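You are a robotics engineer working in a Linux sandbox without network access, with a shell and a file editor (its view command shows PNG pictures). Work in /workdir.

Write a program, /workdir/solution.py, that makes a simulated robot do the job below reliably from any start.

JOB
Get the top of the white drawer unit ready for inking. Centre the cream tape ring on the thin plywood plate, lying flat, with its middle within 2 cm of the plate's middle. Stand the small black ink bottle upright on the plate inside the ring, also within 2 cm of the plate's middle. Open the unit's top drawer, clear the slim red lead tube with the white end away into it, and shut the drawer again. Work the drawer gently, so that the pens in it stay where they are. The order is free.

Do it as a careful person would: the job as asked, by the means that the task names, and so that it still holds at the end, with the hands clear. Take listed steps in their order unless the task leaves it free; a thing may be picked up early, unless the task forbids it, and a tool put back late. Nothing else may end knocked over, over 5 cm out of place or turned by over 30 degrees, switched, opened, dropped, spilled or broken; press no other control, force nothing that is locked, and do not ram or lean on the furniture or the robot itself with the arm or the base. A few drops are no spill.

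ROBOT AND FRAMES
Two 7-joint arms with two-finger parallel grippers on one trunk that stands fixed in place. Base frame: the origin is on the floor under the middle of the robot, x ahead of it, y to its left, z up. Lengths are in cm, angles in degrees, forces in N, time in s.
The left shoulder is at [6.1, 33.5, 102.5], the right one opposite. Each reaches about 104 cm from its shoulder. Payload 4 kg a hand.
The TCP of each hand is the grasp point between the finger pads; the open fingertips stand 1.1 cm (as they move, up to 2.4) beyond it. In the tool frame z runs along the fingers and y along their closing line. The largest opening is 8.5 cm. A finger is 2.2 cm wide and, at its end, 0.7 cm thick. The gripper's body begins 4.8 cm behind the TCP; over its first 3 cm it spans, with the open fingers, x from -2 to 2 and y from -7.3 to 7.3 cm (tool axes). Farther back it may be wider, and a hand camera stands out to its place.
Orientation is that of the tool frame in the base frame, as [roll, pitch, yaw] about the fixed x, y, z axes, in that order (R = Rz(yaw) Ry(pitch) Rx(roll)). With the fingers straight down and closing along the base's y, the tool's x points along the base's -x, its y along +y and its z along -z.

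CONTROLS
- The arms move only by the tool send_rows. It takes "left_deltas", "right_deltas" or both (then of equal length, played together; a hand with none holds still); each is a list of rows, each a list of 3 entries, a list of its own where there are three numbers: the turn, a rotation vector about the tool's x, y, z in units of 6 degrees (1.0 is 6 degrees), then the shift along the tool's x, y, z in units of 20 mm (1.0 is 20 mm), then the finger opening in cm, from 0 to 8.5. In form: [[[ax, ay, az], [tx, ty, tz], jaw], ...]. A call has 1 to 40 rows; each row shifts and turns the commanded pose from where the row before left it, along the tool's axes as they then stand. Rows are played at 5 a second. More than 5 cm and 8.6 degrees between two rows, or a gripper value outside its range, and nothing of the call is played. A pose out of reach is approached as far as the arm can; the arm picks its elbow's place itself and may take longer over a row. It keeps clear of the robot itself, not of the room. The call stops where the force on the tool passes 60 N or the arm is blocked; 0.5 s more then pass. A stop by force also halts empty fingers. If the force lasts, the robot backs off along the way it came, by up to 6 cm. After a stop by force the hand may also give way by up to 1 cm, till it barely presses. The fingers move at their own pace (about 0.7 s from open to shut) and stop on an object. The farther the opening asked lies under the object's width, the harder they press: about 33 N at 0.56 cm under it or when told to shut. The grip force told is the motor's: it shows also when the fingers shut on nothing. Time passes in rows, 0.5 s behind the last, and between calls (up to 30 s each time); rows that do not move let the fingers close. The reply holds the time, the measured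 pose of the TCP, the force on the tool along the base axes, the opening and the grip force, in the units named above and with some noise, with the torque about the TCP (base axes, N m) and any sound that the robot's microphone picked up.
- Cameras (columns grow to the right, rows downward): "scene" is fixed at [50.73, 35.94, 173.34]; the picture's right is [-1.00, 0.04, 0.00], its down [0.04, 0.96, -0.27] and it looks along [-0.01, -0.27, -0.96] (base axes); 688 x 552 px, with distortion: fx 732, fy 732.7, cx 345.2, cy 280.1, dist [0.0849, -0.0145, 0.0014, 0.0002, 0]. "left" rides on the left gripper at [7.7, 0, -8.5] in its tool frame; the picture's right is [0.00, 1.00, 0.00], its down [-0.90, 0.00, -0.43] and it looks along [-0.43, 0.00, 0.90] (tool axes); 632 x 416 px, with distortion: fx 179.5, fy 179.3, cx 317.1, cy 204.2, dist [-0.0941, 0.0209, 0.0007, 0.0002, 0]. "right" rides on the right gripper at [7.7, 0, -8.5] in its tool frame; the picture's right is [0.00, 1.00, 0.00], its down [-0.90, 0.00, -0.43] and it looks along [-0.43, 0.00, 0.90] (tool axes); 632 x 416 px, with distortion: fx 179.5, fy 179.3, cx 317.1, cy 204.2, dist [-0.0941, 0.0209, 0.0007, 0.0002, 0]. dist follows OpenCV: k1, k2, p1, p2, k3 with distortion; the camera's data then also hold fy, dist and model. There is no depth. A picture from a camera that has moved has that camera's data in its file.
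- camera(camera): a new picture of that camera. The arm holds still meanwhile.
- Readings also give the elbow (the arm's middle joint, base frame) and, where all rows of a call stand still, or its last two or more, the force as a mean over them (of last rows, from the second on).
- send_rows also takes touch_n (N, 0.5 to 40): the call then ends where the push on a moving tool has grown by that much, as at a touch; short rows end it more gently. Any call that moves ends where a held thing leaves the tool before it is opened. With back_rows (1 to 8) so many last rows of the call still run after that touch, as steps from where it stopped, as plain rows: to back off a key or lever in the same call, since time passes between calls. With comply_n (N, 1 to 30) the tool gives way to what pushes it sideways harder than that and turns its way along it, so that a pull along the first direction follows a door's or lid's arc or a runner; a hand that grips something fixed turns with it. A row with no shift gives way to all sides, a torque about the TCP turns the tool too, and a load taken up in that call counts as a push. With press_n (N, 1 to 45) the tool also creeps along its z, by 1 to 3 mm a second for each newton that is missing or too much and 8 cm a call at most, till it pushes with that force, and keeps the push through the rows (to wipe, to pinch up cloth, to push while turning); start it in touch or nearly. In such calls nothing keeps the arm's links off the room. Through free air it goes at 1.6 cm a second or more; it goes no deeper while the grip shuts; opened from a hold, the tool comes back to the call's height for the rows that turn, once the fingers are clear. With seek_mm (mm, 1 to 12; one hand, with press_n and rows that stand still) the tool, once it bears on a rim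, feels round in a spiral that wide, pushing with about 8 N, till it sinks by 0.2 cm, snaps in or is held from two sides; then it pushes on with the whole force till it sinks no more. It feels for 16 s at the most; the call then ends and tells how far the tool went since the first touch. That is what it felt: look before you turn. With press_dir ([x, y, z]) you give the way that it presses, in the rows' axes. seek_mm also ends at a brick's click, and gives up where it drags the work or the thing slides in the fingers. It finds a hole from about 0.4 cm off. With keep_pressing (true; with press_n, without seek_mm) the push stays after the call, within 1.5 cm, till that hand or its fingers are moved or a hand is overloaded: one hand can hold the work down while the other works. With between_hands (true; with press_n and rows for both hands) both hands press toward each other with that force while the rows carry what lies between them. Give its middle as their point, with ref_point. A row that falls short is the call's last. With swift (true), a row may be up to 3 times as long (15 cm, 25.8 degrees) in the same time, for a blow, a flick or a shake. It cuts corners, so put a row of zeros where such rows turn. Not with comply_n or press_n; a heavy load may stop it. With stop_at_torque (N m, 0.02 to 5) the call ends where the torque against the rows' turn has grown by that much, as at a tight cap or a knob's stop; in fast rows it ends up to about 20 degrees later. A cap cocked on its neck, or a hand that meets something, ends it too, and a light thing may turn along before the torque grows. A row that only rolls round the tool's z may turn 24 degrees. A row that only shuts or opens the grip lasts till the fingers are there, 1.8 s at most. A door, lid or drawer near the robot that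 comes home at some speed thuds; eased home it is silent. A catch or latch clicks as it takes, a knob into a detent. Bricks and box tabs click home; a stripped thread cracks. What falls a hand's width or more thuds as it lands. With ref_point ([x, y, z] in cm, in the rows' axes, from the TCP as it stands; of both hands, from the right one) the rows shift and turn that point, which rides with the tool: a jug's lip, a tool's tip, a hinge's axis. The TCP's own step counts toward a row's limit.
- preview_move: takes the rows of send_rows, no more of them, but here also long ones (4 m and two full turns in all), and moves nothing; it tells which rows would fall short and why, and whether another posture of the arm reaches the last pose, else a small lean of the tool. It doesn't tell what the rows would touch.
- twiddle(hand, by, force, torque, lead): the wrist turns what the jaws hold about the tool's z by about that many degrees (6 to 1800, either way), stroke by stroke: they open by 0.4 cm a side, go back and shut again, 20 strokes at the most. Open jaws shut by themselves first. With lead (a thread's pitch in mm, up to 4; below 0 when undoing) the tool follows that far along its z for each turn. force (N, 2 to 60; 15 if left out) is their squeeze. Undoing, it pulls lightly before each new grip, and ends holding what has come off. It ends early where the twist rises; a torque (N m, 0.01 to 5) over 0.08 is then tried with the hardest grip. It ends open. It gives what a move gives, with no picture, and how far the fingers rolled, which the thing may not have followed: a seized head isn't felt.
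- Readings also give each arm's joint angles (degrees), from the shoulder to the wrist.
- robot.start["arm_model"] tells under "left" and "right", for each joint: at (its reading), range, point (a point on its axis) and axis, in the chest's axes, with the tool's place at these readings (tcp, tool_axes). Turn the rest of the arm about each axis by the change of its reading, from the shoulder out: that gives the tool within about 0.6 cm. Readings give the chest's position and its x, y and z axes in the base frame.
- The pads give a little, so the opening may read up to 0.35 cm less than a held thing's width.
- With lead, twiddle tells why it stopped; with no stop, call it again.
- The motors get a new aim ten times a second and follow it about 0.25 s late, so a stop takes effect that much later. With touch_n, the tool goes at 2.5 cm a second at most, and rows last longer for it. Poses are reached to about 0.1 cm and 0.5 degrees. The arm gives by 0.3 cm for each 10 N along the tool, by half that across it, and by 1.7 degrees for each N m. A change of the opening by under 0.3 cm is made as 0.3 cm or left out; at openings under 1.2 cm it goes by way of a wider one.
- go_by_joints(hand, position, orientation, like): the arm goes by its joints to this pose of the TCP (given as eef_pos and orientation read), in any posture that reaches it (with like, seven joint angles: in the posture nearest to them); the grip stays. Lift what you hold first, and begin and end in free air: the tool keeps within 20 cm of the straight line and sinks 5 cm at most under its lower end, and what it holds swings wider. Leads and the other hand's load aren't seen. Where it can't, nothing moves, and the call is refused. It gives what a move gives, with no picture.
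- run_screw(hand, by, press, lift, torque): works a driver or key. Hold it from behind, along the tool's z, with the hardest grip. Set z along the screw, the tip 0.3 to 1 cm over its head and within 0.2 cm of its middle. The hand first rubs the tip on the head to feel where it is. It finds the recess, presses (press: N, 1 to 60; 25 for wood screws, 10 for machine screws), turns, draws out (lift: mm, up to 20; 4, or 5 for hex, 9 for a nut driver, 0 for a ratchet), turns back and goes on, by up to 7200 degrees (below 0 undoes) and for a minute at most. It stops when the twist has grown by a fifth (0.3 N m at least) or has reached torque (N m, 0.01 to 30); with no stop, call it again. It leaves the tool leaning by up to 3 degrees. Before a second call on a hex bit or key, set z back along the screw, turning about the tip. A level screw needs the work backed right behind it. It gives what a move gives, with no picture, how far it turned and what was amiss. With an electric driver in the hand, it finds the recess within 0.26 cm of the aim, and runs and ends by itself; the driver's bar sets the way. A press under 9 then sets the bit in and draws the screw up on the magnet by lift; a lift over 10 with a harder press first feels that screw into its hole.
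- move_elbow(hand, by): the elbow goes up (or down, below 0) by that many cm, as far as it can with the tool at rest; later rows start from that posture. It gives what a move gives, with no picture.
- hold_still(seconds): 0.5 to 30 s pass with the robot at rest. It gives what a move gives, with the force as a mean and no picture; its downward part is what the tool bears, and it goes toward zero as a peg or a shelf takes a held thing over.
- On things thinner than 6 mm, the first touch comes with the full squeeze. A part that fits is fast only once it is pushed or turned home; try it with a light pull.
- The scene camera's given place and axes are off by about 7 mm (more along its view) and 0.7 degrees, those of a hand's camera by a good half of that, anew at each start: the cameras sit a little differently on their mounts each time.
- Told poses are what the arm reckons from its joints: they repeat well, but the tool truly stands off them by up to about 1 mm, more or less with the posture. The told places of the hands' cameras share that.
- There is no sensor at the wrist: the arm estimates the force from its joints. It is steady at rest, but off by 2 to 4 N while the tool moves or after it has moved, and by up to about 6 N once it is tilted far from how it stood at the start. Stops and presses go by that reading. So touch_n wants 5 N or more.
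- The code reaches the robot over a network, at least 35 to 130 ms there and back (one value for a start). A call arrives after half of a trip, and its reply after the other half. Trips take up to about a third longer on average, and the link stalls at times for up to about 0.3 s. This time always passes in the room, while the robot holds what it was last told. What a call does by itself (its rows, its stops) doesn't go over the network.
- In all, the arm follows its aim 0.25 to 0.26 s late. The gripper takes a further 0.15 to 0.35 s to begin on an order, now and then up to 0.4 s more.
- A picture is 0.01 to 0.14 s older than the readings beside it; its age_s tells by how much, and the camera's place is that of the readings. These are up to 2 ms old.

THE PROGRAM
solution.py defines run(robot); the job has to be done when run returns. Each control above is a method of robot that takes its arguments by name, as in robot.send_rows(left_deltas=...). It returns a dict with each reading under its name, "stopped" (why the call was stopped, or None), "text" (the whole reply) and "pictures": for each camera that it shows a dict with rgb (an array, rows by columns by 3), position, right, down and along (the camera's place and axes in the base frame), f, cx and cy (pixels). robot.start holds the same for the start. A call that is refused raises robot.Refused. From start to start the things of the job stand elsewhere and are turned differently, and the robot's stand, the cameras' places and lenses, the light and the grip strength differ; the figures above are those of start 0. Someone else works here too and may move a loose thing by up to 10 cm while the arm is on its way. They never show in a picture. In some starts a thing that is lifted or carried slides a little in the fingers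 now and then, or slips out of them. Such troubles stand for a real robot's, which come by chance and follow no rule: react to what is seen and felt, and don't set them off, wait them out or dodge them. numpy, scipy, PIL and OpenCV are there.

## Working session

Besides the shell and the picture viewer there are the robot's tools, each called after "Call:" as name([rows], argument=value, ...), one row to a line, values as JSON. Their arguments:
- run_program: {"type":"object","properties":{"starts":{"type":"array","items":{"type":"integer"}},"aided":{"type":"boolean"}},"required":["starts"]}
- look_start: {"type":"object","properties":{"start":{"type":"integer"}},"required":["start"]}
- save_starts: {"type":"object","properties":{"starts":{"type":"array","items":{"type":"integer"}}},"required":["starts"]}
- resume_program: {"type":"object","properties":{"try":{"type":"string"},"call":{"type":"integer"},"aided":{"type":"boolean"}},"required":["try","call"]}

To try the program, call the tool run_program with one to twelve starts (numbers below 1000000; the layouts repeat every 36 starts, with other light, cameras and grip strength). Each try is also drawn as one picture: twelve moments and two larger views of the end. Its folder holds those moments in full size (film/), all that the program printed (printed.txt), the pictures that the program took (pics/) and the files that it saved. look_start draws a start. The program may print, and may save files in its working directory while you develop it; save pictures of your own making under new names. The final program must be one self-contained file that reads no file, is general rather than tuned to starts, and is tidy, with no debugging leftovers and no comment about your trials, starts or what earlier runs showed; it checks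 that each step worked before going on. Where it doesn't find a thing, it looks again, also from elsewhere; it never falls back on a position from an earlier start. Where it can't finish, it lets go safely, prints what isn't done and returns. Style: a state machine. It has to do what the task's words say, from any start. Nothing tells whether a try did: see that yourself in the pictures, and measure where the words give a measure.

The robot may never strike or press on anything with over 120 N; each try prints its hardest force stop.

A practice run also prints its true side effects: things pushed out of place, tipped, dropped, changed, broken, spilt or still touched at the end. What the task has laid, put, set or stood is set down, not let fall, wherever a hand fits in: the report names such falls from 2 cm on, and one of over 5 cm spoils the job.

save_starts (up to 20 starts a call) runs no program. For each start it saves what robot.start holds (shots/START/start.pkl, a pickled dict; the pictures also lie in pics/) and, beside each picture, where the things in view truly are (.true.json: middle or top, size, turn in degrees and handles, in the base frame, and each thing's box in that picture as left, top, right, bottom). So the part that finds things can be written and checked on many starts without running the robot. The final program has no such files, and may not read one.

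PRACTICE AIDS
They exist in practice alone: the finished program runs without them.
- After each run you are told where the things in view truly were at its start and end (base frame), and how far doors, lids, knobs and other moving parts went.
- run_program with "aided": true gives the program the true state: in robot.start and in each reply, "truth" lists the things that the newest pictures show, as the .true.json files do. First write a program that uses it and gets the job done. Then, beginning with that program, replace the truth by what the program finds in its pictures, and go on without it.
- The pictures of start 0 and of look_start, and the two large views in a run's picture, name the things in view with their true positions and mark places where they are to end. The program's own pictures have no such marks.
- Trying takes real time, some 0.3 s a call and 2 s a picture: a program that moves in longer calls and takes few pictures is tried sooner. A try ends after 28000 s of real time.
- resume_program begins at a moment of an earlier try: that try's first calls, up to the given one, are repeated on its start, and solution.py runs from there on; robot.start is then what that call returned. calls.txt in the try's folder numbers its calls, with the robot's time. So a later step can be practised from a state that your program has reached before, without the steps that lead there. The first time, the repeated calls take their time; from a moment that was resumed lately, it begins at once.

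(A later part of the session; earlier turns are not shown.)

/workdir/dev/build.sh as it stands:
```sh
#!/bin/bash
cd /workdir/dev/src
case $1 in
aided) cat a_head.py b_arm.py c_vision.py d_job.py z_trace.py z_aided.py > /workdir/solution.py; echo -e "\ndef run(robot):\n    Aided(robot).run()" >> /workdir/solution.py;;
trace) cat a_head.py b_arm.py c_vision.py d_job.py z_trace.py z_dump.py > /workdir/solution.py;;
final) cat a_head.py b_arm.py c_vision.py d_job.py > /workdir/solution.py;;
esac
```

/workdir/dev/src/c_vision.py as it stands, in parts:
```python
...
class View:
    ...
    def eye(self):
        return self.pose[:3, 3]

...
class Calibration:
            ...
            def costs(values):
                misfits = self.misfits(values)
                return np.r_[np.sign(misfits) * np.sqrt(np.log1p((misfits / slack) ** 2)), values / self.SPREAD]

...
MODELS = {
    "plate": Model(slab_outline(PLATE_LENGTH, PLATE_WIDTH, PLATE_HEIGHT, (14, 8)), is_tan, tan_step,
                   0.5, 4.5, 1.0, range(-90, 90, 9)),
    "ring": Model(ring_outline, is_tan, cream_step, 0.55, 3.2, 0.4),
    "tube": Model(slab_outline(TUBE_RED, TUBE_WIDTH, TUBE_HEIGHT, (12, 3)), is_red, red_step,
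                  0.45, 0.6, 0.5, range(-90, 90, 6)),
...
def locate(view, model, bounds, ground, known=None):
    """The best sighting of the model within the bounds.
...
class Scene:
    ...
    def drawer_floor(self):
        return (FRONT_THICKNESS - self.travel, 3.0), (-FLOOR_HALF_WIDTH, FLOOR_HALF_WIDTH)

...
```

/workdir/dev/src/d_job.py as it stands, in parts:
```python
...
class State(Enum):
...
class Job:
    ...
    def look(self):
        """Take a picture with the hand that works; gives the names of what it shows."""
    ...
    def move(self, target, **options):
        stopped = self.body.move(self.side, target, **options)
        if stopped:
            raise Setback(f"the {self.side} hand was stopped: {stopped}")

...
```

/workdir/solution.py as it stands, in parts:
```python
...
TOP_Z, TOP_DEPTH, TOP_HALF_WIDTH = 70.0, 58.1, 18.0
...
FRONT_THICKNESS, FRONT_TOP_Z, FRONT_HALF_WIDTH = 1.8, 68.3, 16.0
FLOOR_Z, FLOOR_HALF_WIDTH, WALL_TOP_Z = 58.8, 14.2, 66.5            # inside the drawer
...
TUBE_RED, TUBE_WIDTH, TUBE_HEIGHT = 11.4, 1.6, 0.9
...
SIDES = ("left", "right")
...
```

```bash
cd /workdir/dev; sed -n 420,600p src/c_vision.py; cat src/d_job.py
```

```text
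    return max(sightings, key=lambda sighting: sighting.score)


class Scene:
    """What is known of the drawer and the things; each picture brings it up to date."""

    NAMES = ("plate", "ring", "bottle", "tube")

    def __init__(self):
        self.things = {}        # those on the top
        self.travel = None      # how far the drawer stands out
        self.stowed = False     # the tube was seen in the drawer

    def thing(self, name):
        if name not in self.things:
            raise Setback(f"the {name} is not seen where it was")
        return self.things[name]

    def ground(self, xy):
        if "plate" not in self.things:
            return np.full(len(xy), TOP_Z)
        plate = self.things["plate"]
        local = (xy - plate.xy) @ direction([plate.yaw, plate.yaw + 90]).T
        return TOP_Z + PLATE_HEIGHT * (np.abs(local) < (PLATE_LENGTH / 2, PLATE_WIDTH / 2)).all(axis=1)

    def update(self, view):
        """Take in a picture; gives the names of what it shows."""
        seen = {name for name in self.NAMES if view.eye[2] > TOP_Z + 8 and self.track(view, name)}
        if self.track_handle(view):
            seen.add("handle")
        if "tube" in self.things:
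            self.stowed = False
        elif self.tube_in_drawer(view):
            self.stowed = True
            seen.add("tube")
        return seen

    def sight(self, view, name):
        """The best sighting of a thing on the top, and whether it shows a lying bottle."""
        old = self.things.get(name)
        ground = (lambda xy: np.full(len(xy), TOP_Z)) if name == "plate" else self.ground
        sighting = locate(view, MODELS[name], TOP, ground, old.pose if old and not old.lying else None)
        if name == "bottle" and (not old or old.lying or self.is_gone(view, name)):
            # At a slant, an upright bottle looks much like a lying one: the doubt goes to upright.
            lying = locate(view, MODELS["lying bottle"], TOP, ground, old.pose if old and old.lying else None)
            if lying.score > max(sighting.score + 0.25, MODELS["lying bottle"].least) and lying.share > 0.8:
                return lying, True
        return sighting, False

    def is_gone(self, view, name):
        """Whether the thing's known place is in view and empty."""
        old = self.things[name]
        there = rate(view, MODELS["lying bottle" if old.lying else name], old.pose, TOP)
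        return there.share > 0.75 and there.score < 0.15 and there.distance < 60

    def track(self, view, name):
        """Seek a thing on the top, and keep the better of the old and the new measurement."""
        old = self.things.get(name)
        sighting, lying = self.sight(view, name)
        if sighting.score < MODELS[name].least:
            if old and self.is_gone(view, name):
                del self.things[name]
            return False
        x, y, yaw, base = sighting.pose
        if old and name == "tube":
            yaw = old.yaw + (yaw - old.yaw + 90) % 180 - 90
        new = Thing(np.array([x, y]), yaw, base, 0.012 * sighting.distance / min(sighting.score, 0.9), lying)
        if not old or new.doubt < old.doubt or norm(new.xy - old.xy) > 1.5 * new.doubt or lying != old.lying:
            self.things[name] = new
        return True

    def track_handle(self, view):
        """Seek the top drawer's handle, if the camera is not behind the drawer's front."""
        travels = np.arange(-0.5, min(DRAWER_TRAVEL + 8, 3 - view.eye[0]), 0.05)
        if not len(travels) or view.eye[0] > 2 - (self.travel or 0):
            return False
        lines = view.eye - grid(BAR_X - travels, [0], [BAR_Z])
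        spacings = np.maximum(0.2, 1.2 * norm(lines) / view.focal[0])[:, None, None]
        scores = match(view, MODELS["handle"], grid(-travels, [0], [0], [BAR_Z]), spacings, ANYWHERE)[0]
        same = np.zeros(len(travels), bool)
        if self.travel is not None:
            same = np.abs(travels - self.travel) < 0.7 * norm(lines) / lines[:, 2]
        best = (scores + 2 * LOYALTY * same).argmax()
        if scores[best] < MODELS["handle"].least:
            return False
        if not same[best]:
            self.travel = max(travels[best], 0.0)
        return True

    def drawer_floor(self):
        return (FRONT_THICKNESS - self.travel, 3.0), (-FLOOR_HALF_WIDTH, FLOOR_HALF_WIDTH)

    def tube_in_drawer(self, view):
        if (self.travel or 0) < TUBE_RED or view.eye[0] > 0 or view.eye[2] < TOP_Z + 5:
            return False
        return locate(view, MODELS["tube"], self.drawer_floor(), lambda xy: np.full(len(xy), FLOOR_Z)).score > 0.55

    def free_spots(self, view):
        """Places for the tube on the drawer's floor, lengthwise, each with a cost for clutter."""
        front = FRONT_THICKNESS - self.travel
        spots = grid(front + np.array([10, 8.5, 11.5]), (-6.5, -5, -2.5, 0, 2.5, 5, 6.5))
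        floor = grid(np.arange(front + 1, 0, 0.25), np.arange(-12.5, 12.6, 0.25), [FLOOR_Z + 0.4])
        colours = view.colours(floor)
        clutter = (np.ptp(colours, axis=1) > 0.45) | (darkness(colours) > 1.5)
        costs = np.exp(-np.abs(spots[:, 1:] - floor[:, 1]) / 2.5) @ clutter / 15 + np.abs(spots[:, 0] - front - 10) / 10
        return [(costs[i] - costs.min(), spots[i]) for i in np.argsort(costs)[:5] if costs[i] < costs.min() + 3]


# ------------------------------------------------------------------------------- strokes

def pinch(xy, lowest, heading, tilt, width):
    """The pose that has the upright line through xy well within the pads' faces.

    The fingertips, shut to the width, reach down to the lowest height.
    """
    sin, cos, tip = np.sin(np.radians(tilt)), np.cos(np.radians(tilt)), fingertip(width)
    ahead = tip * sin + np.sign(tilt) * (PAD_HALF_WIDTH * (cos - 1) - 0.4 * abs(sin))
    height = lowest + tip * cos + PAD_HALF_WIDTH * abs(sin)
    return tool_pose([*(xy - ahead * direction(heading)), height], heading, tilt)


def load_spheres(grip, centres, radius):
    """Spheres of a held thing in the tool's frame."""
    return np.c_[apply(np.linalg.inv(grip), centres), np.full(len(centres), radius)]


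def thing_solid(name, thing):
    """What the hand has to keep clear of."""
    half_sizes, rounding, height = {
        "plate": ((PLATE_LENGTH / 2, PLATE_WIDTH / 2), 0.2, PLATE_HEIGHT),
        "ring": ((0, 0), RING_RADIUS + 0.3, RING_HEIGHT),
        "bottle": ((0, 0), BOTTLE_RADIUS + 0.6, BOTTLE_HEIGHT + 0.4),
        "tube": ((TUBE_LENGTH / 2, TUBE_WIDTH / 2), 0.3, TUBE_HEIGHT),
    }[name]
    if thing.lying:
        half_sizes, height = (BOTTLE_HEIGHT / 2 - BOTTLE_RADIUS, 0), 2 * BOTTLE_RADIUS + 0.2
    return solid(thing.xy, thing.yaw, half_sizes, (thing.base, thing.base + height), rounding)


# --------------------------------------------------------------------------- state machine

class State(Enum):
    FIND_UNIT = auto()
    SURVEY = auto()
    CHOOSE = auto()
    OPEN_DRAWER = auto()
    STOW_TUBE = auto()
    SHUT_DRAWER = auto()
    CENTRE_RING = auto()
    STAND_BOTTLE = auto()
    RECOVER = auto()
    FINISH = auto()
    END = auto()


# Viewpoints: the point aimed at, the distance, the headings that will do, and the tilt.
FRONT_VIEW = (24, 0, TOP_Z), 45, (0,), 55
PLAN_VIEW = (18, 0, TOP_Z), 30, (90, -90), 18
DRAWER_VIEW = (-5, 0, FLOOR_Z), 38, (0,), 33
SEARCH_VIEWS = [((12, -12, TOP_Z), 25, (0, 90), 18), ((12, 12, TOP_Z), 25, (0, -90), 18),
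                ((34, 0, TOP_Z), 26, (0,), 33)]
WIDTHS = {"ring": 2 * RING_RADIUS, "bottle": 2 * BOTTLE_RADIUS, "tube": TUBE_WIDTH, "handle": BAR_WIDTH}


class Job:
    """Each state is the method of its name, which gives the next state."""

    TRIES, SETBACKS = 6, 16

    def __init__(self, robot):
        self.robot = robot
        self.body = Body(robot)
        self.scene = Scene()
        self.calibration = None
        self.view = None            # the latest picture
        self.whites = {}            # the top's colour in each camera
        self.eyes = {}              # each camera's place on its hand
        self.side = "right"         # the arm that worked last
        self.held = None            # what that arm has gripped
        self.way_back = []          # poses that take the held thing back to where it was
        self.tries = Counter()
        self.checked = False        # nothing was touched since the last survey

    def run(self):
        state = State.FIND_UNIT
        while state is not State.END:
            try:
                state = getattr(self, state.name.lower())()
            except Setback as setback:
                print(f"{state.name}: {setback}")
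                self.tries[State.RECOVER] += 1
                state = State.RECOVER if self.tries[State.RECOVER] < self.SETBACKS else State.FINISH

    # ---- what is known

    def solids(self, without=None, travel=None):
        travel = (self.scene.travel or 0.0) if travel is None else travel
        return (furniture(self.body.base) + drawer_solids(travel)
                + [thing_solid(name, thing) for name, thing in self.scene.things.items() if name != without])

    def free_solids(self):
        """All that a hand on its way has to pass, the handle included."""
        front = -(self.scene.travel or 0.0)
        return self.solids() + [box((front + BAR_X, front), (-BAR_HALF_LENGTH, BAR_HALF_LENGTH),
                                    (BAR_Z - 0.5, BAR_Z + 0.5), rounding=0.5)]

    def apart(self, one, another):
        things = self.scene.things
        return norm(things[one].xy - things[another].xy) if one in things and another in things else np.inf

    def bottle_in_ring(self):
        return (self.apart("bottle", "ring") < RING_BORE - BOTTLE_RADIUS + 0.6
                and not self.scene.things["bottle"].lying)

    def ring_done(self):
        return self.apart("ring", "plate") < (1.6 if self.bottle_in_ring() else 0.9)

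    def bottle_done(self):
        return self.bottle_in_ring() and self.apart("bottle", "plate") < 1.6

    def drawer_shut(self):
        return self.scene.travel is not None and self.scene.travel < 0.3

    # ---- looking

    def picture(self, camera):
        return View(camera, self.robot.camera(camera=camera)["pictures"][camera], self.body)

    def look(self):
        """Take a picture with the hand that works; gives the names of what it shows."""
        view = self.view = self.picture(self.side)
        self.calibration.place(view)
        if view.eye[2] > TOP_Z + 8 and view.open_hand and self.calibration.count(self.side) < 7:
            self.calibration.learn([view])
            self.body.set_base(self.calibration.base(self.calibration.values))
        self.balance(view)
        return self.scene.update(view)

    def balance(self, view):
        if view.balance():
            self.whites[view.camera] = view.top_colour
        view.top_colour = self.whites.get(view.camera, np.full(3, np.nanpercentile(view.white, 92)))

    def view_from(self, aim, distance, headings, tilt):
        """Bring a hand's camera as near to the viewpoint as can be, and look."""
        solids = self.free_solids()

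        def make_legs(arm, heading, lean):
            T = tool_pose((0, 0, 0), heading, lean)
            T[:3, 3] = aim - apply(T, [self.eyes[arm.side] + [0, 0, distance]])[0]
            return [Leg(T, FULL_GAP, solids)]

        choices = [(abs(turn) / 20 + abs(lean - tilt) / 12, (heading + turn, lean))
                   for heading in headings for turn in range(-90, 91, 15) for lean in (5, 18, 33, 45, 55)]
        self.go_to_start(self.plan(choices, make_legs))
        return self.look()

    # ---- moving

    def plan(self, choices, make_legs):
        body = self.body
        penalties = {side: 0.0 if side == self.side else 1.0 for side in SIDES}
        plan = best_plan(body.arms, {side: body.joints(side) for side in SIDES}, penalties, choices, make_legs)
        if plan is None:
            raise Setback("no arm has a clear way to do it")
        return plan

    def go_to_start(self, plan):
        self.body.travel(plan.arm.side, plan.postures, self.free_solids())
        self.side = plan.arm.side
        self.body.grip(self.side, FULL_GAP)

    def move(self, target, **options):
        stopped = self.body.move(self.side, target, **options)
        if stopped:
            raise Setback(f"the {self.side} hand was stopped: {stopped}")

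    def feel(self, target, pace, force):
        """Go toward the pose till something bears; gives the distance that is left."""
        left = norm(target[:3, 3] - self.body.tcp(self.side)[:3, 3])
        for _ in range(4):
            stopped = self.body.move(self.side, target, pace=pace, ease=False, touch_n=force)
            before, left = left, norm(target[:3, 3] - self.body.tcp(self.side)[:3, 3])
            if not stopped or "left the tool" in stopped or left < 0.45 or before - left < 0.25:
                break
        return left

    def suits(self, legs, reach):
        """Whether the legs begin within reach of the hand and can be followed from there."""
        body = self.body
        legs = [legs[0]._replace(pose=body.tcp(self.side))] + legs
        shift, turn = offset(legs[0].pose, legs[1].pose)
        return (norm(shift) < reach and norm(turn) < 10 and hand_fits(legs, give=0.1)
                and follow(body.arms[self.side], (body.joints(self.side)[None], np.zeros(1)), legs, give=0.8))

    def approach(self, name, choices, make_legs):
        """Come up behind the grip, looking on the way, till the legs suit what is seen."""
        for _ in range(5):
            plan = self.plan(choices, make_legs)
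            self.go_to_start(plan)
            if name not in self.look():
                raise Setback(f"the {name} is not seen from close by")
            hover, grip, *rest = make_legs(plan.arm, *plan.choice)
            if not self.suits([hover, grip, *rest], reach=2.0):
                continue
            self.body.grip(self.side, grip.gap)
            self.move(backed(grip.pose, NEAR))
            if name != "handle":
                self.look()
            _, grip, *rest = make_legs(plan.arm, *plan.choice)
            if self.suits([grip._replace(pose=backed(grip.pose, NEAR)), grip, *rest], reach=1.0):
                return [grip, *rest]
            self.move(hover.pose)
        raise Setback(f"the hand does not get in place for the {name}")

    def holds(self):
        body = self.body
        return (self.held is not None and body.reading[self.side + "_finger_force"] > 2
                and body.asked[self.side] + 0.15 < body.gap(self.side) < WIDTHS[self.held] + 0.5)

    def check_hold(self):
        if not self.holds():
            raise Setback(f"the {self.held} is not in the fingers")

    def take(self, name, grip):
        """Bring the open fingers round the thing and shut them on it."""
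        self.checked = False
        self.move(backed(grip, NEAR - 0.5))
        if self.feel(grip, pace=0.5, force=9) > 0.5:
            raise Setback(f"the fingers met something on the way to the {name}")
        self.body.grip(self.side, WIDTHS[name] - 1.0)
        self.held, self.way_back = name, [grip]
        self.scene.things.pop(name, None)
        self.check_hold()

    def set_down(self, drop):
        """Lower the held thing till it bears; gives whether that was at the height expected."""
        if self.body.tcp(self.side)[2, 3] > drop[2, 3] + 4:
            self.move(raised(drop, 3))
        return self.feel(raised(drop, -0.35), pace=0.25, force=6) < 1.6

    def release(self, away):
        self.body.grip(self.side, away.gap)
        self.held = None
        self.move(away.pose, pace=1.5)
        self.look()

    def transfer(self, name, choices, make_legs, onto=None):
        """Take the thing, carry it, see that its place is still there, set it down and draw back."""
        grip, *carry, drop, away = self.approach(name, choices, make_legs)
        self.take(name, grip.pose)
        for leg in carry:
            self.move(leg.pose, pace=1.5)
            self.way_back.insert(0, leg.pose)
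            self.check_hold()
        if onto and self.has_moved(onto):
            raise Setback(f"the {onto} has been moved")
        if not self.set_down(drop.pose):
            raise Setback(f"the {name} does not come down")
        self.release(away)

    def has_moved(self, name):
        """Whether the thing clearly shows elsewhere, past what the hand holds."""
        view = self.picture(self.side)
        self.calibration.place(view)
        self.balance(view)
        sighting, _ = self.scene.sight(view, name)
        return sighting.score > 0.7 and norm(sighting.pose[:2] - self.scene.thing(name).xy) > 1.2

    # ---- strokes

    def round_stroke(self, name, goal, gap, lowest, lift):
        """Choices and legs that take the ring or the upright bottle to the goal."""
        width = WIDTHS[name]

        def make_legs(arm, swing, tilt, high):
            thing, (goal_xy, goal_z), solids = self.scene.thing(name), goal(), self.solids(without=name)
            if thing.lying:
                raise Setback("the bottle lies on its side")
            grip, drop = (pinch(xy, base + lowest, bearing(xy - arm.shoulder[:2]) + swing, tilt, width)
                          for xy, base in ((thing.xy, thing.base), (goal_xy, goal_z)))
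            load = load_spheres(grip, [*thing.xy, thing.base] + (width / 2 - 0.3) * circle(12), 0.6)
            level = TOP_Z + (BOTTLE_HEIGHT + 1.5 if high else lift)
            return [Leg(backed(grip, HOVER), FULL_GAP, solids), Leg(grip, gap, solids),
                    Leg(raised(grip, level - thing.base), width, solids),
                    Leg(raised(drop, level - goal_z), width, solids, load),
                    Leg(drop, width, solids), Leg(backed(drop, HOVER), gap, solids)]

        choices = [(0.03 * tilt + abs(swing) / 90 + 1.5 * high, (swing, tilt, high))
                   for tilt in (0, 12, 24, 34, 42, 48, 53, 57, 61) for high in (False, True)
                   for swing in (0, 15, -15, 30, -30, 50, -50, 75, -75, 105, -105, 140, -140, 180)]
        return choices, make_legs

    def righting_stroke(self, goal):
        """Choices and legs that take the lying bottle and stand it at the goal."""
        width = WIDTHS["bottle"]

        def make_legs(arm, swing, tilt):
            bottle, (goal_xy, goal_z), solids = self.scene.thing("bottle"), goal(), self.solids(without="bottle")
            if not bottle.lying:
                raise Setback("the bottle stands after all")
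            lying = pose((*bottle.xy, bottle.base + BOTTLE_RADIUS), z=bottle.yaw) @ pose((-BOTTLE_HEIGHT / 2, 0, 0), y=90)
            hold = pinch(np.array([-0.35, 0]), RING_HEIGHT + 0.2, 0 if tilt > 0 else 180, tilt, width)
            grip = lying @ hold
            drop = pose((*goal_xy, goal_z), z=bearing(goal_xy - arm.shoulder[:2]) + swing) @ hold
            load = load_spheres(hold, grid([0], [0], (1, 3.5, 6)), 2.0)
            return [Leg(backed(grip, HOVER), FULL_GAP, solids), Leg(grip, 5.5, solids),
                    Leg(raised(grip, 4.5), width, solids), Leg(raised(drop, 3.5), width, solids, load),
                    Leg(drop, width, solids), Leg(backed(drop, HOVER), 7.0, solids)]

        choices = [(abs(swing) / 90 + abs(tilt - 55) / 60, (swing, tilt))
                   for swing in range(-150, 181, 30) for tilt in (48, 55, 61, -28, -35, -42)]
        return choices, make_legs

    def tube_stroke(self, spots):
        """Choices and legs that lay the tube in the drawer; it stays over the top or the drawer."""
        def make_legs(arm, flip, tilt, shift, skew, spot, turned, high):
            tube, solids = self.scene.thing("tube"), self.solids(without="tube")
            along = tube.yaw + flip
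            grip = pinch(tube.xy + shift * direction(along), tube.base + 0.15, along + skew, tilt, TUBE_WIDTH)
            drop = pinch(spot + shift * direction(turned), FLOOR_Z + 0.15, turned, tilt, TUBE_WIDTH)
            line = tube.xy + np.outer(np.linspace(-6, 6, 7), direction(along + skew))
            load = load_spheres(grip, np.c_[line, np.full(len(line), tube.base + 0.7)], 1.3)
            level = TOP_Z + (BOTTLE_HEIGHT + 1.5 if high else 1.8)
            over = raised(drop, level - FLOOR_Z)
            edge = pose((min(grip[0, 3], 7) - over[0, 3], 0, 0)) @ over
            return [Leg(backed(grip, HOVER), FULL_GAP, solids), Leg(grip, 4.5 + abs(skew) / 15, solids),
                    Leg(raised(grip, level - tube.base), TUBE_WIDTH, solids),
                    Leg(edge, TUBE_WIDTH, solids, load), Leg(over, TUBE_WIDTH, solids, load),
                    Leg(drop, TUBE_WIDTH, solids), Leg(raised(drop, 14), 3.2, solids)]

        choices = [(abs(tilt) / 25 + abs(shift) / 2 + abs(skew) / 8 + cost + 1.5 * high,
                    (flip, tilt, shift, skew, spot, turned, high))
                   for flip, tilt, shift, skew, (cost, spot), turned, high in itertools.product(
                       (0, 180), (0, 12, 22, 32, 42, -12, -22), (0, -2, 2), (0, 20, -20, 38, -38),
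                       spots, (0, 180), (False, True))]
        return choices, make_legs

    def take_handle(self, goal):
        """Grip the handle so that the drawer can go to the goal; gives the way out from there."""
        def make_legs(arm, tilt, roll, swing):
            start, end = (tool_pose((BAR_X - travel, 0, BAR_Z), 0, tilt) @ pose(z=roll, y=swing)
                          @ pose((0, 0, 1.2 - fingertip(BAR_WIDTH))) for travel in (self.scene.travel, goal))
            before, after = self.solids(), self.solids(travel=goal)
            return [Leg(backed(start, 6), FULL_GAP, before), Leg(start, 2.8, before),
                    Leg(end, BAR_WIDTH, self.solids(travel=0)), Leg(backed(end, 5), 2.8, after)]

        choices = [(abs(tilt - 62) / 20 + abs(swing) / 30, (tilt, roll, swing))
                   for tilt in (36, 46, 54, 62, 72) for roll in (90, -90) for swing in (0, 15, -15, 30, -30, 42, -42)]
        grip, _, away = self.approach("handle", choices, make_legs)
        self.take("handle", grip.pose)
        return away

    def glide(self, travel):
        """Slide the gripped drawer smoothly, so that nothing in it shifts; it ends at a jam."""
        before = self.body.tcp(self.side)
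        try:
            self.move(pose((self.scene.travel - travel, 0, 0)) @ before, pace=0.82, touch_n=16)
        finally:
            self.scene.travel += before[0, 3] - self.body.tcp(self.side)[0, 3]
        self.check_hold()

    def parking_place(self):
        """A clear place on the top for a bottle that is in the ring's way."""
        spots = grid((8, 14, 20), (-11, 0, 11), [TOP_Z])
        others = [solid(thing.xy, 0, (0, 0), (0, 200), 6) for name, thing in self.scene.things.items() if name != "bottle"]
        return spots[clearance(spots[:, None], 0, others).argmax(), :2], TOP_Z

    # ---- states

    def find_unit(self):
        body = self.body
        views = [View(camera, picture, body) for camera, picture in self.robot.start["pictures"].items()]
        self.eyes = {view.camera: view.on_tool[:3, 3] for view in views if view.camera in SIDES}
        for turn in (35, -70, None):
            score, unit = search_top(views)
            if score > 200:
                self.calibration = Calibration(unit)
                self.calibration.learn(views)
                body.set_base(self.calibration.base(self.calibration.values))
                for view in views:
                    self.balance(view)
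                    if view.camera == "scene":
                        self.scene.update(view)
                return State.SURVEY
            if turn:
                for side in SIDES:
                    body.move(side, raised(body.tcp(side), 5) @ pose(z=turn))
                views = [self.picture(camera) for camera in Calibration.CAMERAS]
        print("The drawer unit was not found.")
        return State.FINISH

    def survey(self):
        """Look at everything, from more and more places while something has not shown."""
        scene = self.scene
        unseen = {"handle", *Scene.NAMES} - ({"tube"} if scene.stowed else set())
        viewpoints = [FRONT_VIEW, PLAN_VIEW, *SEARCH_VIEWS]
        viewpoints.insert(0 if (scene.travel or 0) > 6 else len(viewpoints), DRAWER_VIEW)
        for number, viewpoint in enumerate(viewpoints):
            if unseen or (number < 2 and not self.tries[State.SURVEY]):
                try:
                    unseen -= self.view_from(*viewpoint)
                except Setback as setback:
                    print(f"A viewpoint is left out: {setback}")
        self.tries[State.SURVEY] += 1
        self.checked = True
        return State.CHOOSE

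    def choose(self):
        scene, steps = self.scene, []
        known = set(scene.things) | ({"tube"} if scene.stowed else set())
        if len(known) < len(Scene.NAMES) and not self.checked:
            return State.SURVEY
        if scene.travel is not None:
            if "tube" in scene.things and self.tries[State.STOW_TUBE] < self.TRIES:
                steps.append(State.STOW_TUBE if scene.travel > DRAWER_TRAVEL - 1.5 else State.OPEN_DRAWER)
            elif not self.drawer_shut():
                steps.append(State.SHUT_DRAWER)
        if {"plate", "ring"} <= known and not self.ring_done():
            in_the_way = min(self.apart("bottle", "ring"), self.apart("bottle", "plate")) < 7
            steps.append(State.STAND_BOTTLE if in_the_way else State.CENTRE_RING)
        elif {"plate", "ring", "bottle"} <= known and not self.bottle_done():
            steps.append(State.STAND_BOTTLE)
        steps = [step for step in steps if self.tries[step] < self.TRIES]
        if not steps:
            return State.FINISH if self.checked else State.SURVEY
        step = min(steps, key=lambda step: self.tries[step] // 2)
        self.tries[step] += 1
        return step

    def open_drawer(self):
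        away = self.take_handle(DRAWER_TRAVEL)
        self.glide(DRAWER_TRAVEL)
        self.release(away)
        return State.CHOOSE

    def shut_drawer(self):
        away = self.take_handle(0.0)
        if self.scene.travel > 1.5:
            self.glide(1.2)
        left = self.feel(pose((self.scene.travel + 1.0, 0, 0)) @ self.body.tcp(self.side), pace=0.15, force=8)
        self.check_hold()
        if left > 1.7:
            self.scene.travel = left - 1.0
            raise Setback("something keeps the drawer open")
        self.scene.travel = 0.0
        self.release(away)
        return State.CHOOSE

    def stow_tube(self):
        self.view_from(*DRAWER_VIEW)
        self.transfer("tube", *self.tube_stroke(self.scene.free_spots(self.view)))
        return State.CHOOSE

    def centre_ring(self):
        def goal():
            return self.scene.thing("plate").xy, TOP_Z + PLATE_HEIGHT

        self.transfer("ring", *self.round_stroke("ring", goal, FULL_GAP, lowest=0.45, lift=1.7), onto="plate")
        return State.CHOOSE

    def stand_bottle(self):
        def in_ring():
            return self.scene.thing("ring").xy, TOP_Z + PLATE_HEIGHT

        goal, onto = (in_ring, "ring") if self.ring_done() else (self.parking_place, None)
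        if self.scene.thing("bottle").lying:
            self.transfer("bottle", *self.righting_stroke(goal), onto=onto)
        else:
            self.transfer("bottle", *self.round_stroke("bottle", goal, 7.0, lowest=RING_HEIGHT + 0.45, lift=3.5), onto=onto)
        return State.CHOOSE

    def let_go(self):
        """Put back what is still held, open the fingers and draw the hand out."""
        body, side = self.body, self.side
        if self.holds() and self.held != "handle":
            *carry, grip = self.way_back
            for target in carry:
                body.move(side, target, pace=1.5, touch_n=12)
                self.way_back.pop(0)
            self.set_down(grip)
        if self.held:
            body.grip(side, WIDTHS[self.held] + 1.9)
        self.held = None
        here = body.tcp(side)
        if here[2, 3] < TOP_Z + 10:
            in_drawer = here[2, 3] < TOP_Z and here[0, 3] > FRONT_THICKNESS - (self.scene.travel or 0)
            body.move(side, raised(here, TOP_Z + 5 - here[2, 3]) if in_drawer else backed(here, 7), pace=1.0, touch_n=15)

    def recover(self):
        self.checked = False
        self.let_go()
        self.look()
        return State.SURVEY

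    def finish(self):
        if self.calibration:
            try:
                self.let_go()
                for side in SIDES:
                    if self.body.tcp(side)[2, 3] < TOP_Z + 12:
                        self.body.park(side, self.free_solids(), *self.body.spheres(other(side)))
            except Setback as setback:
                print(f"A hand stays where it is: {setback}")
        done = {"the tape ring is not centred on the plate": self.apart("ring", "plate") < 2,
                "the ink bottle does not stand in the ring": self.bottle_in_ring() and self.apart("bottle", "plate") < 2,
                "the lead tube was not seen in the drawer": self.scene.stowed,
                "the drawer is not shut": self.drawer_shut()}
        missing = [words for words, ok in done.items() if not ok]
        print("Not done: " + "; ".join(missing) + "." if missing else "The job is done.")
        return State.END


def run(robot):
    Job(robot).run()
```

```bash
cd /workdir/dev; cat src/z_trace.py src/z_dump.py; cat td.py mkviews.py vt.py mont.py; cat mock.py; cat src/z_aided.py
```

```text
# ---- development trace ----
import time as _time
def _trace():
    op=Job.plan
    def plan(self,*a):
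        t=_time.process_time(); p=op(self,*a)
        print('  plan',p.arm.side,[np.round(c,1).tolist() if not isinstance(c,bool) else c for c in p.choice],'cost %.1f'%p.cost,'q',np.degrees(p.postures[0]).round().astype(int).tolist(),'cpu %.1f'%(_time.process_time()-t)); return p
    Job.plan=plan
    osend=Body.send
    def send(self,side,rows,**k):
        s=osend(self,side,rows,**k); r=self.reading
        print('    t%.0f'%r['clock'],side[0],len(rows),k or '',self.tcp(side)[:3,3].round(2).tolist(),'F',r[side+'_force'],'gap',r[side+'_finger_gap'],r[side+'_finger_force'],(s or '')[:75],[l for l in r['text'].split('\n') if 'sound' in l or 'heard' in l] or ''); return s
    Body.send=send
    oh=Body.hop
    def hop(self,side,goal):
        q=self.joints(side); oh(self,side,goal)
        print('    t%.0f hop'%self.reading['clock'],side,np.degrees(goal-q).round().astype(int).tolist(),'err %.1f'%np.degrees(np.abs(goal-self.joints(side)).max()))
    Body.hop=hop
    for s in State:
        f=getattr(Job,s.name.lower(),None)
        if f and s is not State.CHOOSE:
            def g(self,f=f,s=s):
                print('==',s.name); self.now=s.name; return f(self)
            setattr(Job,s.name.lower(),g)
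_trace()

import builtins as _b
_log=open('log.txt','w')
def print(*a):
    _b.print(*a,file=_log,flush=True)
    if not str(a[0]).startswith((' ','==')): _b.print(*a)


# ---- development dump: pictures, readings and (where given) errors against the truth ----
import pickle as _pickle
_NM={'drafting tape':'ring','plywood blank':'plate','ink bottle':'bottle','lead tube':'tube'}
def _truth(B,truth):
    T={}
    for t in truth or []:
        if t['name']=='white unit top drawer': T['travel']=t['now']
        if t['name'] in _NM and 'centre' in t:
            p=apply(B,[t['centre']])[0]
            if abs(p[1])>19 or p[2]>85 or (t['name']=='lead tube' and p[2]<68 and p[1]>4): continue
            T[_NM[t['name']]]=np.r_[p[:2],t['yaw']+bearing(B[:,0]),t['foot_top_z'][0],t['tilt']]
    return T
def _dump():
    n=[0]
    def picture(self,camera):
        r=self.robot.camera(camera=camera); n[0]+=1; self.last=r.get('truth')
        pic=dict(r['pictures'][camera]); pic['rgb']=cv2.imencode('.png',pic['rgb'])[1]
        _pickle.dump(dict(pic=pic,truth=self.last,side=camera,reading={k:v for k,v in self.body.reading.items() if k not in('pictures','truth','text')},things={k:tuple(v) for k,v in self.scene.things.items()},travel=self.scene.travel,state=self.now,held=self.held),open(f'look_{n[0]:02d}.pkl','wb'))
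        return View(camera,r['pictures'][camera],self.body)
    Job.picture=picture
    notes=[]
    osight=Scene.sight
    def sight(self,view,name):
        s,l=osight(self,view,name); notes.append('%s%s %.2f/%.1f'%(name[:2],'L'*l,s.score,s.share)); return s,l
    Scene.sight=sight
    olook=Job.look
    def look(self):
        notes.clear(); t=_time.process_time(); seen=olook(self); S=self.scene; T=_truth(self.body.base,self.last); out=[]
        for k,v in S.things.items():
            e=''
            if k in T:
                d=v.xy-T[k][:2]
                if k=='tube': d=np.array([abs(d@direction(T[k][2]))-0.65,d@direction(T[k][2]+90)])
                e=' e%.2f'%norm(d)+('!!' if norm(d)>0.5 else '')
            out.append('%s%s(%.1f,%.1f%s)%s'%(k[:2],'*'*(k not in seen),*v.xy,',%.0f'%v.yaw if k=='tube' or v.lying else '',e))
        print('  look',n[0],self.side[0],self.view.eye.round().astype(int).tolist(),'tr',None if S.travel is None else round(S.travel,2),'H' if 'handle' in seen else '-','(%.2f)'%T['travel'] if 'travel' in T else '','stowed'*S.stowed,' '.join(out),'|',' '.join(notes),'cpu%.1f'%(_time.process_time()-t))
        return seen
    Job.look=look
    omoved=Job.has_moved
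    def has_moved(self,name):
        notes.clear(); m=omoved(self,name); print('  look',n[0],'moved?',m,*notes); return m
    Job.has_moved=has_moved
    ofs=Scene.free_spots
    def free_spots(self,view):
        s=ofs(self,view); print('  spots',[(round(float(c),2),p.round(1).tolist()) for c,p in s]); return s
    Scene.free_spots=free_spots
_dump()
def run(robot):
    _pickle.dump({k:v for k,v in robot.start.items()},open('start.pkl','wb'))
    Job(robot).run()
from vt import *
RR=cached(os.environ.get('PAT','*'))
def one(i):
    r=RR[i]; out=[]
    if r['held'] or r['pose'][2,3]<78: return out
    v=view_of(r)
    if not v.balance(): return out
    T=r['T']; P=T.get('plate',np.array([27.2,5,0]))
    ground=lambda xy: TOP_Z+0.4*((abs(xy-P[:2])<[8,5.5]).all(axis=1))
    for n in sys.argv[1:]:
        m=MODELS[n]; t0=time.process_time()
        s=locate(v,m,TOP,ground if n!='plate' else lambda xy:0*xy[:,0]+TOP_Z); p=s.pose if s.score>0 else None
        t=T.get(n.split()[-1]); on=t is not None and 69.9<t[3]<70.5 and (n!='bottle' or t[4]<20)
        there=rate(v,m,t[:4],TOP) if on else Sighting(0,0,0,0)
        e=None if p is None or not on else p[:3]-t[:3]
        if e is not None and n=='tube':
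            u=direction(t[2]); e[:2]=(abs(e[:2]@u)-0.65)/2,np.cross(np.r_[u,0],np.r_[e[:2],0])[2]
        elif e is not None:
            h=v.pose[:2,0]/norm(v.pose[:2,0]); e[:2]=e[:2]@[-h[1],h[0]],e[:2]@h
        if e is not None: e[2]=(e[2]+90)%180-90 if n in('tube','plate') else 0
        out.append(dict(i=i,id=r['id'],n=n,p=p,sc=s.score,fshare=s.share,e=e,share=there.share,there=there.score,dist=there.distance,cpu=time.process_time()-t0,eye=v.eye,inring=n=='bottle' and on and t[3]>70.2))
    return out
if __name__=='__main__':
    from multiprocessing import Pool
    R=sum(Pool(2).map(one,range(len(RR))),[]); pickle.dump(R,open('/tmp/det.pkl','wb'))
    for n in sys.argv[1:]:
        A=[r for r in R if r['n']==n]
        good=[r for r in A if r['e'] is not None and norm(r['e'][:2])<0.9 and n!='lying bottle']; bad=[r for r in A if r['p'] is not None and not any(r is g for g in good)]
        print('==',n,len(A),'good',len(good),'cpu %.2f'%np.mean([r['cpu'] for r in A]))
        for lo,hi,ir in((0,28,0),(28,99,0),(0,28,1),(28,99,1)):
            G=[r for r in good if lo<r['dist']<hi and r['share']>0.7 and r['inring']==ir]
            if G: E=np.array([r['e'] for r in G]); print('  dist',lo,hi,'in ring'*ir,len(G),'mean',E.mean(0).round(2),'sd',E.std(0).round(2),'max',abs(E).max(0).round(2),'score',np.percentile([r['sc'] for r in G],(0,10,50)).round(2),'at truth',np.percentile([r['there'] for r in G],(0,10)).round(2))
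        print('  lowest good',[(r['id'],round(float(r['sc']),2)) for r in sorted([g for g in good if g['share']>.7],key=lambda r:r['sc'])[:5]])
        print('  worst good',[(r['id'],round(float(norm(r['e'][:2])),2),round(float(r['sc']),2),round(float(r['share']),1)) for r in sorted([g for g in good if g['sc']>MODELS[n].least],key=lambda r:-norm(r['e'][:2]))[:5]])
        print('  top bad',[(r['id'],round(float(r['sc']),2),round(float(r['fshare']),1),None if r['e'] is None else round(float(norm(r['e'][:2])),1)) for r in sorted(bad,key=lambda r:-r['sc'])[:6]])
        print('  missed',[(r['id'],round(float(r['sc']),2),round(float(r['there']),2)) for r in A if r['share']>.7 and not any(r is g for g in good) and n!='lying bottle'][:10])
"""calibrate every run once and cache the views with the truth in the fitted frame"""
from vt import *
NM={'drafting tape':'ring','plywood blank':'plate','ink bottle':'bottle','lead tube':'tube'}
def one(d):
    s=sno(d); out=[]
    st=pickle.load(open(d+'/start.pkl','rb')) if os.path.exists(d+'/start.pkl') else common.start(s)
    b=Body(types.SimpleNamespace(start=st))
    views=[View(c,p,b) for c,p in b.reading['pictures'].items()]
    sc,U=search_top(views); cal=Calibration(U); cal.learn(views)
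    for k,L in enumerate(looks(d)):
        b.reading=L['reading']; b.set_base(cal.base(cal.values)); v=View(L['side'],L['pic'],b); cal.place(v)
        if v.eye[2]>78 and v.open_hand and cal.count(L['side'])<7: cal.learn([v])
        B=cal.base(cal.values); T={}
        for t in L['truth'] or []:
            if t['name']=='white unit top drawer': T['travel']=t['now']
            if t['name'] in NM and 'centre' in t:
                p=apply(B,[t['centre']])[0]
                if abs(p[1])>19 or p[2]>85 or (t['name']=='lead tube' and p[2]<68 and p[1]>4): continue
                T[NM[t['name']]]=np.r_[p[:2],t['yaw']+bearing(B[:,0]),t['foot_top_z'][0],t['tilt']]
        T.setdefault('travel',L['travel'])
        out.append(dict(id=f'{s}/{k+1}',told=v.told,pose=v.pose,T=T,L=L,base=B,start={k:x for k,x in st.items() if k!='pictures'},held=L['reading'][L['side']+'_finger_force']>2))
    pickle.dump(out,open(f'/tmp/views_{os.path.basename(d)}.pkl','wb'))
if __name__=='__main__':
    from multiprocessing import Pool
    Pool(2).map(one,runs(*sys.argv[1:]))
"""vision test helpers"""
import os; os.environ['OPENBLAS_NUM_THREADS']='1'
import pickle,glob,types,time,sys,json
import common
from mont import mont
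exec(compile(''.join(open('/workdir/dev/src/'+f).read() for f in('a_head.py','b_arm.py','c_vision.py')),'sol','exec'))
cv2.setNumThreads(1)
def truebase(s):
    t=common.truth(s%36)['white unit top drawer']; a=-np.array(t['axis']); a/=norm(a)
    o=np.array(t['handles'][0])+a*(t['now']-BAR_X); o[2]=0
    return np.linalg.inv(pose(o,z=bearing(a)))
def body_of(s):
    return Body(types.SimpleNamespace(start=common.start(s)))
def runs(pat='00[78]'): return sorted(glob.glob(f'/workdir/runs/{pat}_start*'))
def sno(d): return int(d.split('start')[-1])
def looks(d):
    A=[pickle.load(open(f,'rb')) for f in sorted(glob.glob(d+'/look*.pkl'))]
    for L in A:
        if L['pic']['rgb'].ndim<3: L['pic']['rgb']=cv2.imdecode(L['pic']['rgb'],1)
    return A
def ortho(v,layer,z=70,xs=(-8,63),ys=(-22,22),step=0.2):
    X,Y=np.arange(xs[1],xs[0],-step),np.arange(ys[1],ys[0],-step)
    return sample(layer,v.pixels(grid(X,Y,[z]))).reshape(len(X),len(Y),-1)
def u8(a): return np.nan_to_num(a,nan=128).clip(0,255).astype(np.uint8)
def cached(pat='*'):
    return [r for f in sorted(glob.glob(f'/tmp/views_{pat}.pkl')) for r in pickle.load(open(f,'rb'))]
def view_of(r):
    b=Body(types.SimpleNamespace(start=r['start'])); b.reading=r['L']['reading']; b.set_base(r['base'])
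    v=View(r['L']['side'],r['L']['pic'],b); v.pose=r['pose']; return v
np.set_printoptions(suppress=True,linewidth=200)
def overlay(v,model,p,half=45,k=5,label=''):
    pts,nn=model.outline(v.eye,np.array(p,float)[None,:4]); px=v.pixels(pts)[0]; c=px.mean(0).round().astype(int)
    im=cv2.copyMakeBorder(u8(v.rgb)[...,::-1],200,200,200,200,0)[c[1]-half+200:c[1]+half+200,c[0]-half+200:c[0]+half+200]
    im=cv2.resize((255*(im/255.)**0.75).astype(np.uint8),None,fx=k,fy=k,interpolation=cv2.INTER_CUBIC)
    for q in px: cv2.circle(im,tuple((((q-c+half)+.5)*k-.5).round().astype(int).tolist()),1,(0,255,0),-1)
    cv2.putText(im,label,(3,14),0,.5,(0,0,255),1); return im
import sys,cv2,numpy as np,os
def mont(files,out,cols=2,scale=1.0):
    ims=[]
    for f in files:
        im=cv2.imread(f) if isinstance(f,str) else f
        im=cv2.resize(im,None,fx=scale,fy=scale,interpolation=cv2.INTER_CUBIC if scale>1 else cv2.INTER_AREA)
        if isinstance(f,str): cv2.putText(im,f[-28:],(4,14),0,0.45,(0,255,0),1)
        ims.append(im)
    H=max(i.shape[0] for i in ims);W=max(i.shape[1] for i in ims)
    M=np.zeros((H*((len(ims)+cols-1)//cols),W*cols,3),np.uint8)
    for k,i in enumerate(ims): M[k//cols*H:k//cols*H+i.shape[0],k%cols*W:k%cols*W+i.shape[1]]=i
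    cv2.imwrite(out,M)
if __name__=='__main__': mont(sys.argv[3:],'/workdir/dev/m.png',int(sys.argv[1]),float(sys.argv[2]))
"""Kinematic mock of the robot with perfect perception: checks planning on all layouts."""
import sys,io,contextlib,time,os
os.environ['OPENBLAS_NUM_THREADS']='1'
import numpy as np
import common
src=''.join(open('/workdir/dev/src/'+f).read() for f in('a_head.py','b_arm.py','c_vision.py','d_job.py','z_trace.py','z_aided.py'))
src=src[:src.index('import builtins as _b')]+src[src.index('# ---- development stand-in'):]
exec(compile(src,'sol','exec'))
class Mock:
    class Refused(Exception): pass
    def __init__(m,s,shake=0,seed=0):
        m.start=dict(common.start(s)); m.th=common.truth(s); m.start['truth']=list(m.th.values())
        m.arms={h:Arm(h,m.start) for h in SIDES}; m.q={h:np.radians(m.start[h+'_joint angles']) for h in SIDES}
        m.gap={h:8.5 for h in SIDES}; m.held=None; m.t=0; m.worst=99; m.job=None
        if shake:
            rng=np.random.default_rng(seed); R,o=common.hframe(s)
            n=rng.choice(['lead tube','ink bottle','drafting tape']); t=m.th[n]
            for _ in range(200):
                p=np.array(t['centre'])+np.r_[direction(rng.uniform(0,360))*rng.uniform(4,10),0]; u=R.T@(p-o); yaw=t['yaw']+(rng.uniform(-30,30) if n=='lead tube' else 0)
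                pts=p[:2]+(np.outer(np.linspace(-6,6,7),direction(yaw)) if n=='lead tube' else np.zeros((1,2))); r={'lead tube':1,'ink bottle':1.8,'drafting tape':4}[n]
                U=(np.c_[pts,pts[:,0]*0]-o)@R
                if U[:,0].min()<3.4+r or abs(U[:,1]).max()>18-r: continue
                sol=[solid(v['centre'],v['yaw'],np.array(v['size'][:2])/2,(0,100)) for k,v in m.th.items() if k!=n and k in('lead tube','ink bottle','drafting tape','plywood blank') and not(n=='drafting tape' and k=='plywood blank')]
                if clearance(np.c_[pts,pts[:,0]*0+70],r,sol)>0.5: t['centre']=p.tolist(); t['yaw']=yaw; print('moved',n,u.round(1),round(yaw)); break
    def reply(m,stopped=None):
        r=dict(stopped=stopped,text='',clock=m.t)
        for h in SIDES:
            T=m.arms[h].forward(m.q[h])[0][0]
            r[h+'_eef_pos']=T[:3,3].tolist(); r[h+'_orientation']=Rotation.from_matrix(T[:3,:3]).as_euler('xyz',degrees=True).tolist()
            r[h+'_joint angles']=np.degrees(m.q[h]).tolist(); r[h+'_finger_gap']=m.gap[h]; r[h+'_finger_force']=30 if m.held else 0; r[h+'_force']=[]
        return r
    def send_rows(m,left_deltas=None,right_deltas=None,**k):
        h='left' if left_deltas else 'right'; a=m.arms[h]; T=a.forward(m.q[h])[0][0]; m.t+=0.6
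        for r,t,j in left_deltas or right_deltas:
            assert norm(np.array(r))*6<=8.6 and norm(np.array(t))*2<=5
            D=pose(np.array(t)*2); D[:3,:3]=Rotation.from_rotvec(np.array(r)*6,degrees=True).as_matrix(); T0=T; T=T@D; m.t+=0.2
            m.q[h]=a.step(m.q[h][None],T,3)[0]
            if a.joint_room(m.q[h])<0: print('LIMIT!',np.degrees(m.q[h]).round())
            if m.held and j>m.gap[h]: m.held=None
            if not m.held:
                if j<m.gap[h]-0.1:
                    for n,w in(('lead tube',1.6),('ink bottle',3.2),('drafting tape',7.6),('white unit top drawer',.9)):
                        t_=m.th[n]; c=np.array(t_['handles'][0] if 'handles' in t_ else t_['centre'])
                        if norm(c-apply(T,[[0,0,1.2]])[0])<3.5 and j<w: m.held=n; j=w; t_['yaw']=bearing(T[:,1])+90
                m.gap[h]=j
            elif m.held=='white unit top drawer':
                t_=m.th[m.held]; ax=np.array(t_['axis']); ax=ax/norm(ax); d=max((T-T0)[:3,3]@ax,-t_['now']); t_['now']+=d; t_['handles']=[(t_['handles'][0]+d*ax).tolist()]
            else:
                t_=m.th[m.held]; M=T@np.linalg.inv(T0); c=apply(M,[t_['centre']])[0]; dz=c[2]-t_['centre'][2]
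                t_['centre']=c.tolist(); t_['yaw']+=bearing(M[:,0]); t_['foot_top_z']=[z+dz for z in t_['foot_top_z']]
        if not m.held or m.held!='white unit top drawer':
            for n in('lead tube','ink bottle','drafting tape'):
                if n!=m.held:
                    f=m.th[n]['foot_top_z']; z=min((58.8,70.0,70.4),key=lambda z:abs(z-f[0]-0.15)); m.th[n]['foot_top_z']=[z,z+f[1]-f[0]]
        return m.reply()
    def go_by_joints(m,hand,position,orientation,like):
        q=np.radians(like); m.t+=0.8+np.degrees(np.abs(q-m.q[hand]).max())/20; m.q[hand]=q; return m.reply()
    def camera(m,camera): return dict(truth=list(m.th.values()),pictures={camera:{}})
open_=open
def one(a):
    s,shake=a; buf=io.StringIO(); t=time.process_time()
    with contextlib.redirect_stdout(buf):
        m=Mock(s,shake,s+100*shake)
        try: Aided(m).run()
        except Exception as e:
            import traceback; print('CRASH',traceback.format_exc())
    o=buf.getvalue(); open_(f'/tmp/mock_{s}_{shake}.txt','w').write(o)
    L=o.split('\n'); out=[]; st=''
    for l in L:
        if l.startswith('=='): st=l[3:7]; last=None
        elif l.startswith('  plan'): last=l; out.append(st+':'+l.split()[1][0]+l[l.index('['):l.index('] cost')+1].replace(' ','').replace('False','F')) if st not in('SURV',) else out.append(l.split()[1][0]+l[l.index("["):l.index("] cost")+1].replace(" ",""))
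        elif l and not l.startswith(' '): out.append('<'+l[:70]+'>')
    return f'{s} t{m.t:.0f} cpu{time.process_time()-t:.0f} hops{o.count(" hop ")} '+' '.join(out)
if __name__=='__main__':
    from multiprocessing import Pool
    shake=int(sys.argv[1]); S=[int(x) for x in sys.argv[2:]] or range(36)
    with Pool(2) as p:
        for r in p.imap(one,[(s,shake) for s in S]): print(r[:420],flush=True)


# ---- development stand-in for the eyes (mock only) ----
import types, time
class Aided(Job):
    now=''
    def find_unit(self):
        t=[t for t in self.robot.start['truth'] if t['name']=='white unit top drawer'][0]
        a=-np.array(t['axis']); a/=norm(a)
        o=np.array(t['handles'][0])+a*(t['now']-BAR_X); o[2]=0
        self.body.set_base(np.linalg.inv(pose(o,z=bearing(a))))
        self.eyes={s:np.array([7.7,0,-8.5]) for s in SIDES}; self.calibration=True
        self.scene.free_spots=lambda view:[(abs(x-10)/4,np.array([FRONT_THICKNESS-self.scene.travel+x,-6.5])) for x in (8.5,10,11.5)]
        self.look()
        return State.SURVEY
    def has_moved(self,name): return False
    def look(self):
        B=self.body.base; seen=set(); S=self.scene
        for t in self.robot.camera(camera=self.side)['truth']:
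            if 'centre' not in t: continue
            p=apply(B,[t['centre']])[0]
            if t['name']=='white unit top drawer': S.travel=t['now']; seen.add('handle')
            n={'drafting tape':'ring','plywood blank':'plate','ink bottle':'bottle','lead tube':'tube'}.get(t['name'])
            if not n: continue
            seen.add(n)
            if n=='tube' and p[2]<68: S.stowed=True; continue
            S.things[n]=Thing(p[:2],t['yaw']+bearing(B[:,0]),t['foot_top_z'][0],0.2,n=='bottle' and t['tilt']>45)
        return seen
```

```bash
cd /workdir/dev; python - <<'E'
import re
p='src/c_vision.py'; s=open(p).read()
s=s.replace('''        self.stowed = False     # the tube was seen in the drawer

''','''        self.lane = None        # the free part of the drawer's floor, from right to left
        self.stowed = False     # the tube was seen in the drawer

''')
s=s.replace('''    def drawer_floor(self):
        return (FRONT_THICKNESS - self.travel, 3.0), (-FLOOR_HALF_WIDTH, FLOOR_HALF_WIDTH)

    def tube_in_drawer(self, view):
        if (self.travel or 0) < TUBE_RED or view.eye[0] > 0 or view.eye[2] < TOP_Z + 5:
            return False
        return locate(view, MODELS["tube"], self.drawer_floor(), lambda xy: np.full(len(xy), FLOOR_Z)).score > 0.55
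''','''    def tube_in_drawer(self, view):
        """Seek the tube where the floor was free; a red pencil elsewhere looks much like it."""
        if self.lane is None or self.travel < TUBE_RED or view.eye[0] > 0 or view.eye[2] < TOP_Z + 5:
            return False
        floor = (FRONT_THICKNESS - self.travel, 3.0), self.lane
        return locate(view, MODELS["tube"], floor, lambda xy: np.full(len(xy), FLOOR_Z)).score > MODELS["tube"].least
''')
s=s.replace('''        return [(costs[i] - costs.min(), spots[i]) for i in np.argsort(costs)[:5] if costs[i] < costs.min() + 3]
''','''        self.lane = np.clip(spots[costs.argmin(), 1] + np.array([-7, 7]), -FLOOR_HALF_WIDTH, FLOOR_HALF_WIDTH)
        return [(costs[i] - costs.min(), spots[i]) for i in np.argsort(costs)[:5] if costs[i] < costs.min() + 3]
''')
open(p,'w').write(s)
p='src/d_job.py'; s=open(p).read()
s=s.replace('''        self.tries = Counter()
''','''        self.tries = Counter()
        self.failures = 0           # setbacks since a step last worked
''')
s=s.replace('''                self.tries[State.RECOVER] += 1
''','''                self.tries[State.RECOVER] += 1
                self.failures += 1
''')
s=s.replace('''        body = self.body
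        penalties = {side: 0.0 if side == self.side else 1.0 for side in SIDES}
''','''        """The best way for one of the arms; after setbacks in a row, chance has a say in it."""
        body, spread = self.body, np.clip(self.failures - 1, 0, 3)
        choices = [(cost + spread * body.rng.random(), choice) for cost, choice in choices]
        penalties = {side: (side != self.side) + spread * body.rng.random() for side in SIDES}
''')
s=s.replace('''        self.held = None
        self.move(away.pose, pace=1.5)
        self.look()
''','''        self.held, self.failures = None, 0
        self.move(away.pose, pace=1.5)
        self.look()
''')
open(p,'w').write(s)
E
./build.sh trace; python -c "import ast;ast.parse(open('/workdir/solution.py').read())"; time python mock.py 0 0 1 5
```

```text
0 t164 cpu3 hops31 r[30,55] r[60,18] OPEN:r[62,90,-30] STOW:r[30,33] STOW:l[0,0,0,0,[-10.2,-6.5],180,F] SHUT:l[36,-90,0] CENT:l[0,12,F] STAN:l[0,12,F] l[0,55] <The job is done.>
1 t158 cpu2 hops20 r[0,55] l[90,18] OPEN:l[62,90,0] STOW:l[0,33] STOW:l[0,0,0,0,[-10.2,-6.5],180,F] SHUT:l[62,-90,0] CENT:l[0,0,F] STAN:l[0,0,F] l[15,55] <The job is done.>
5 t163 cpu3 hops28 r[0,55] r[75,18] OPEN:r[36,-90,0] STOW:r[0,33] STOW:r[180,22,0,0,[-8.7,-6.5],0,F] SHUT:r[36,-90,-15] CENT:r[0,48,F] STAN:r[-30,53,F] r[0,55] <The job is done.>
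real	0m5.727s
user	0m8.479s
sys	0m0.568s
```

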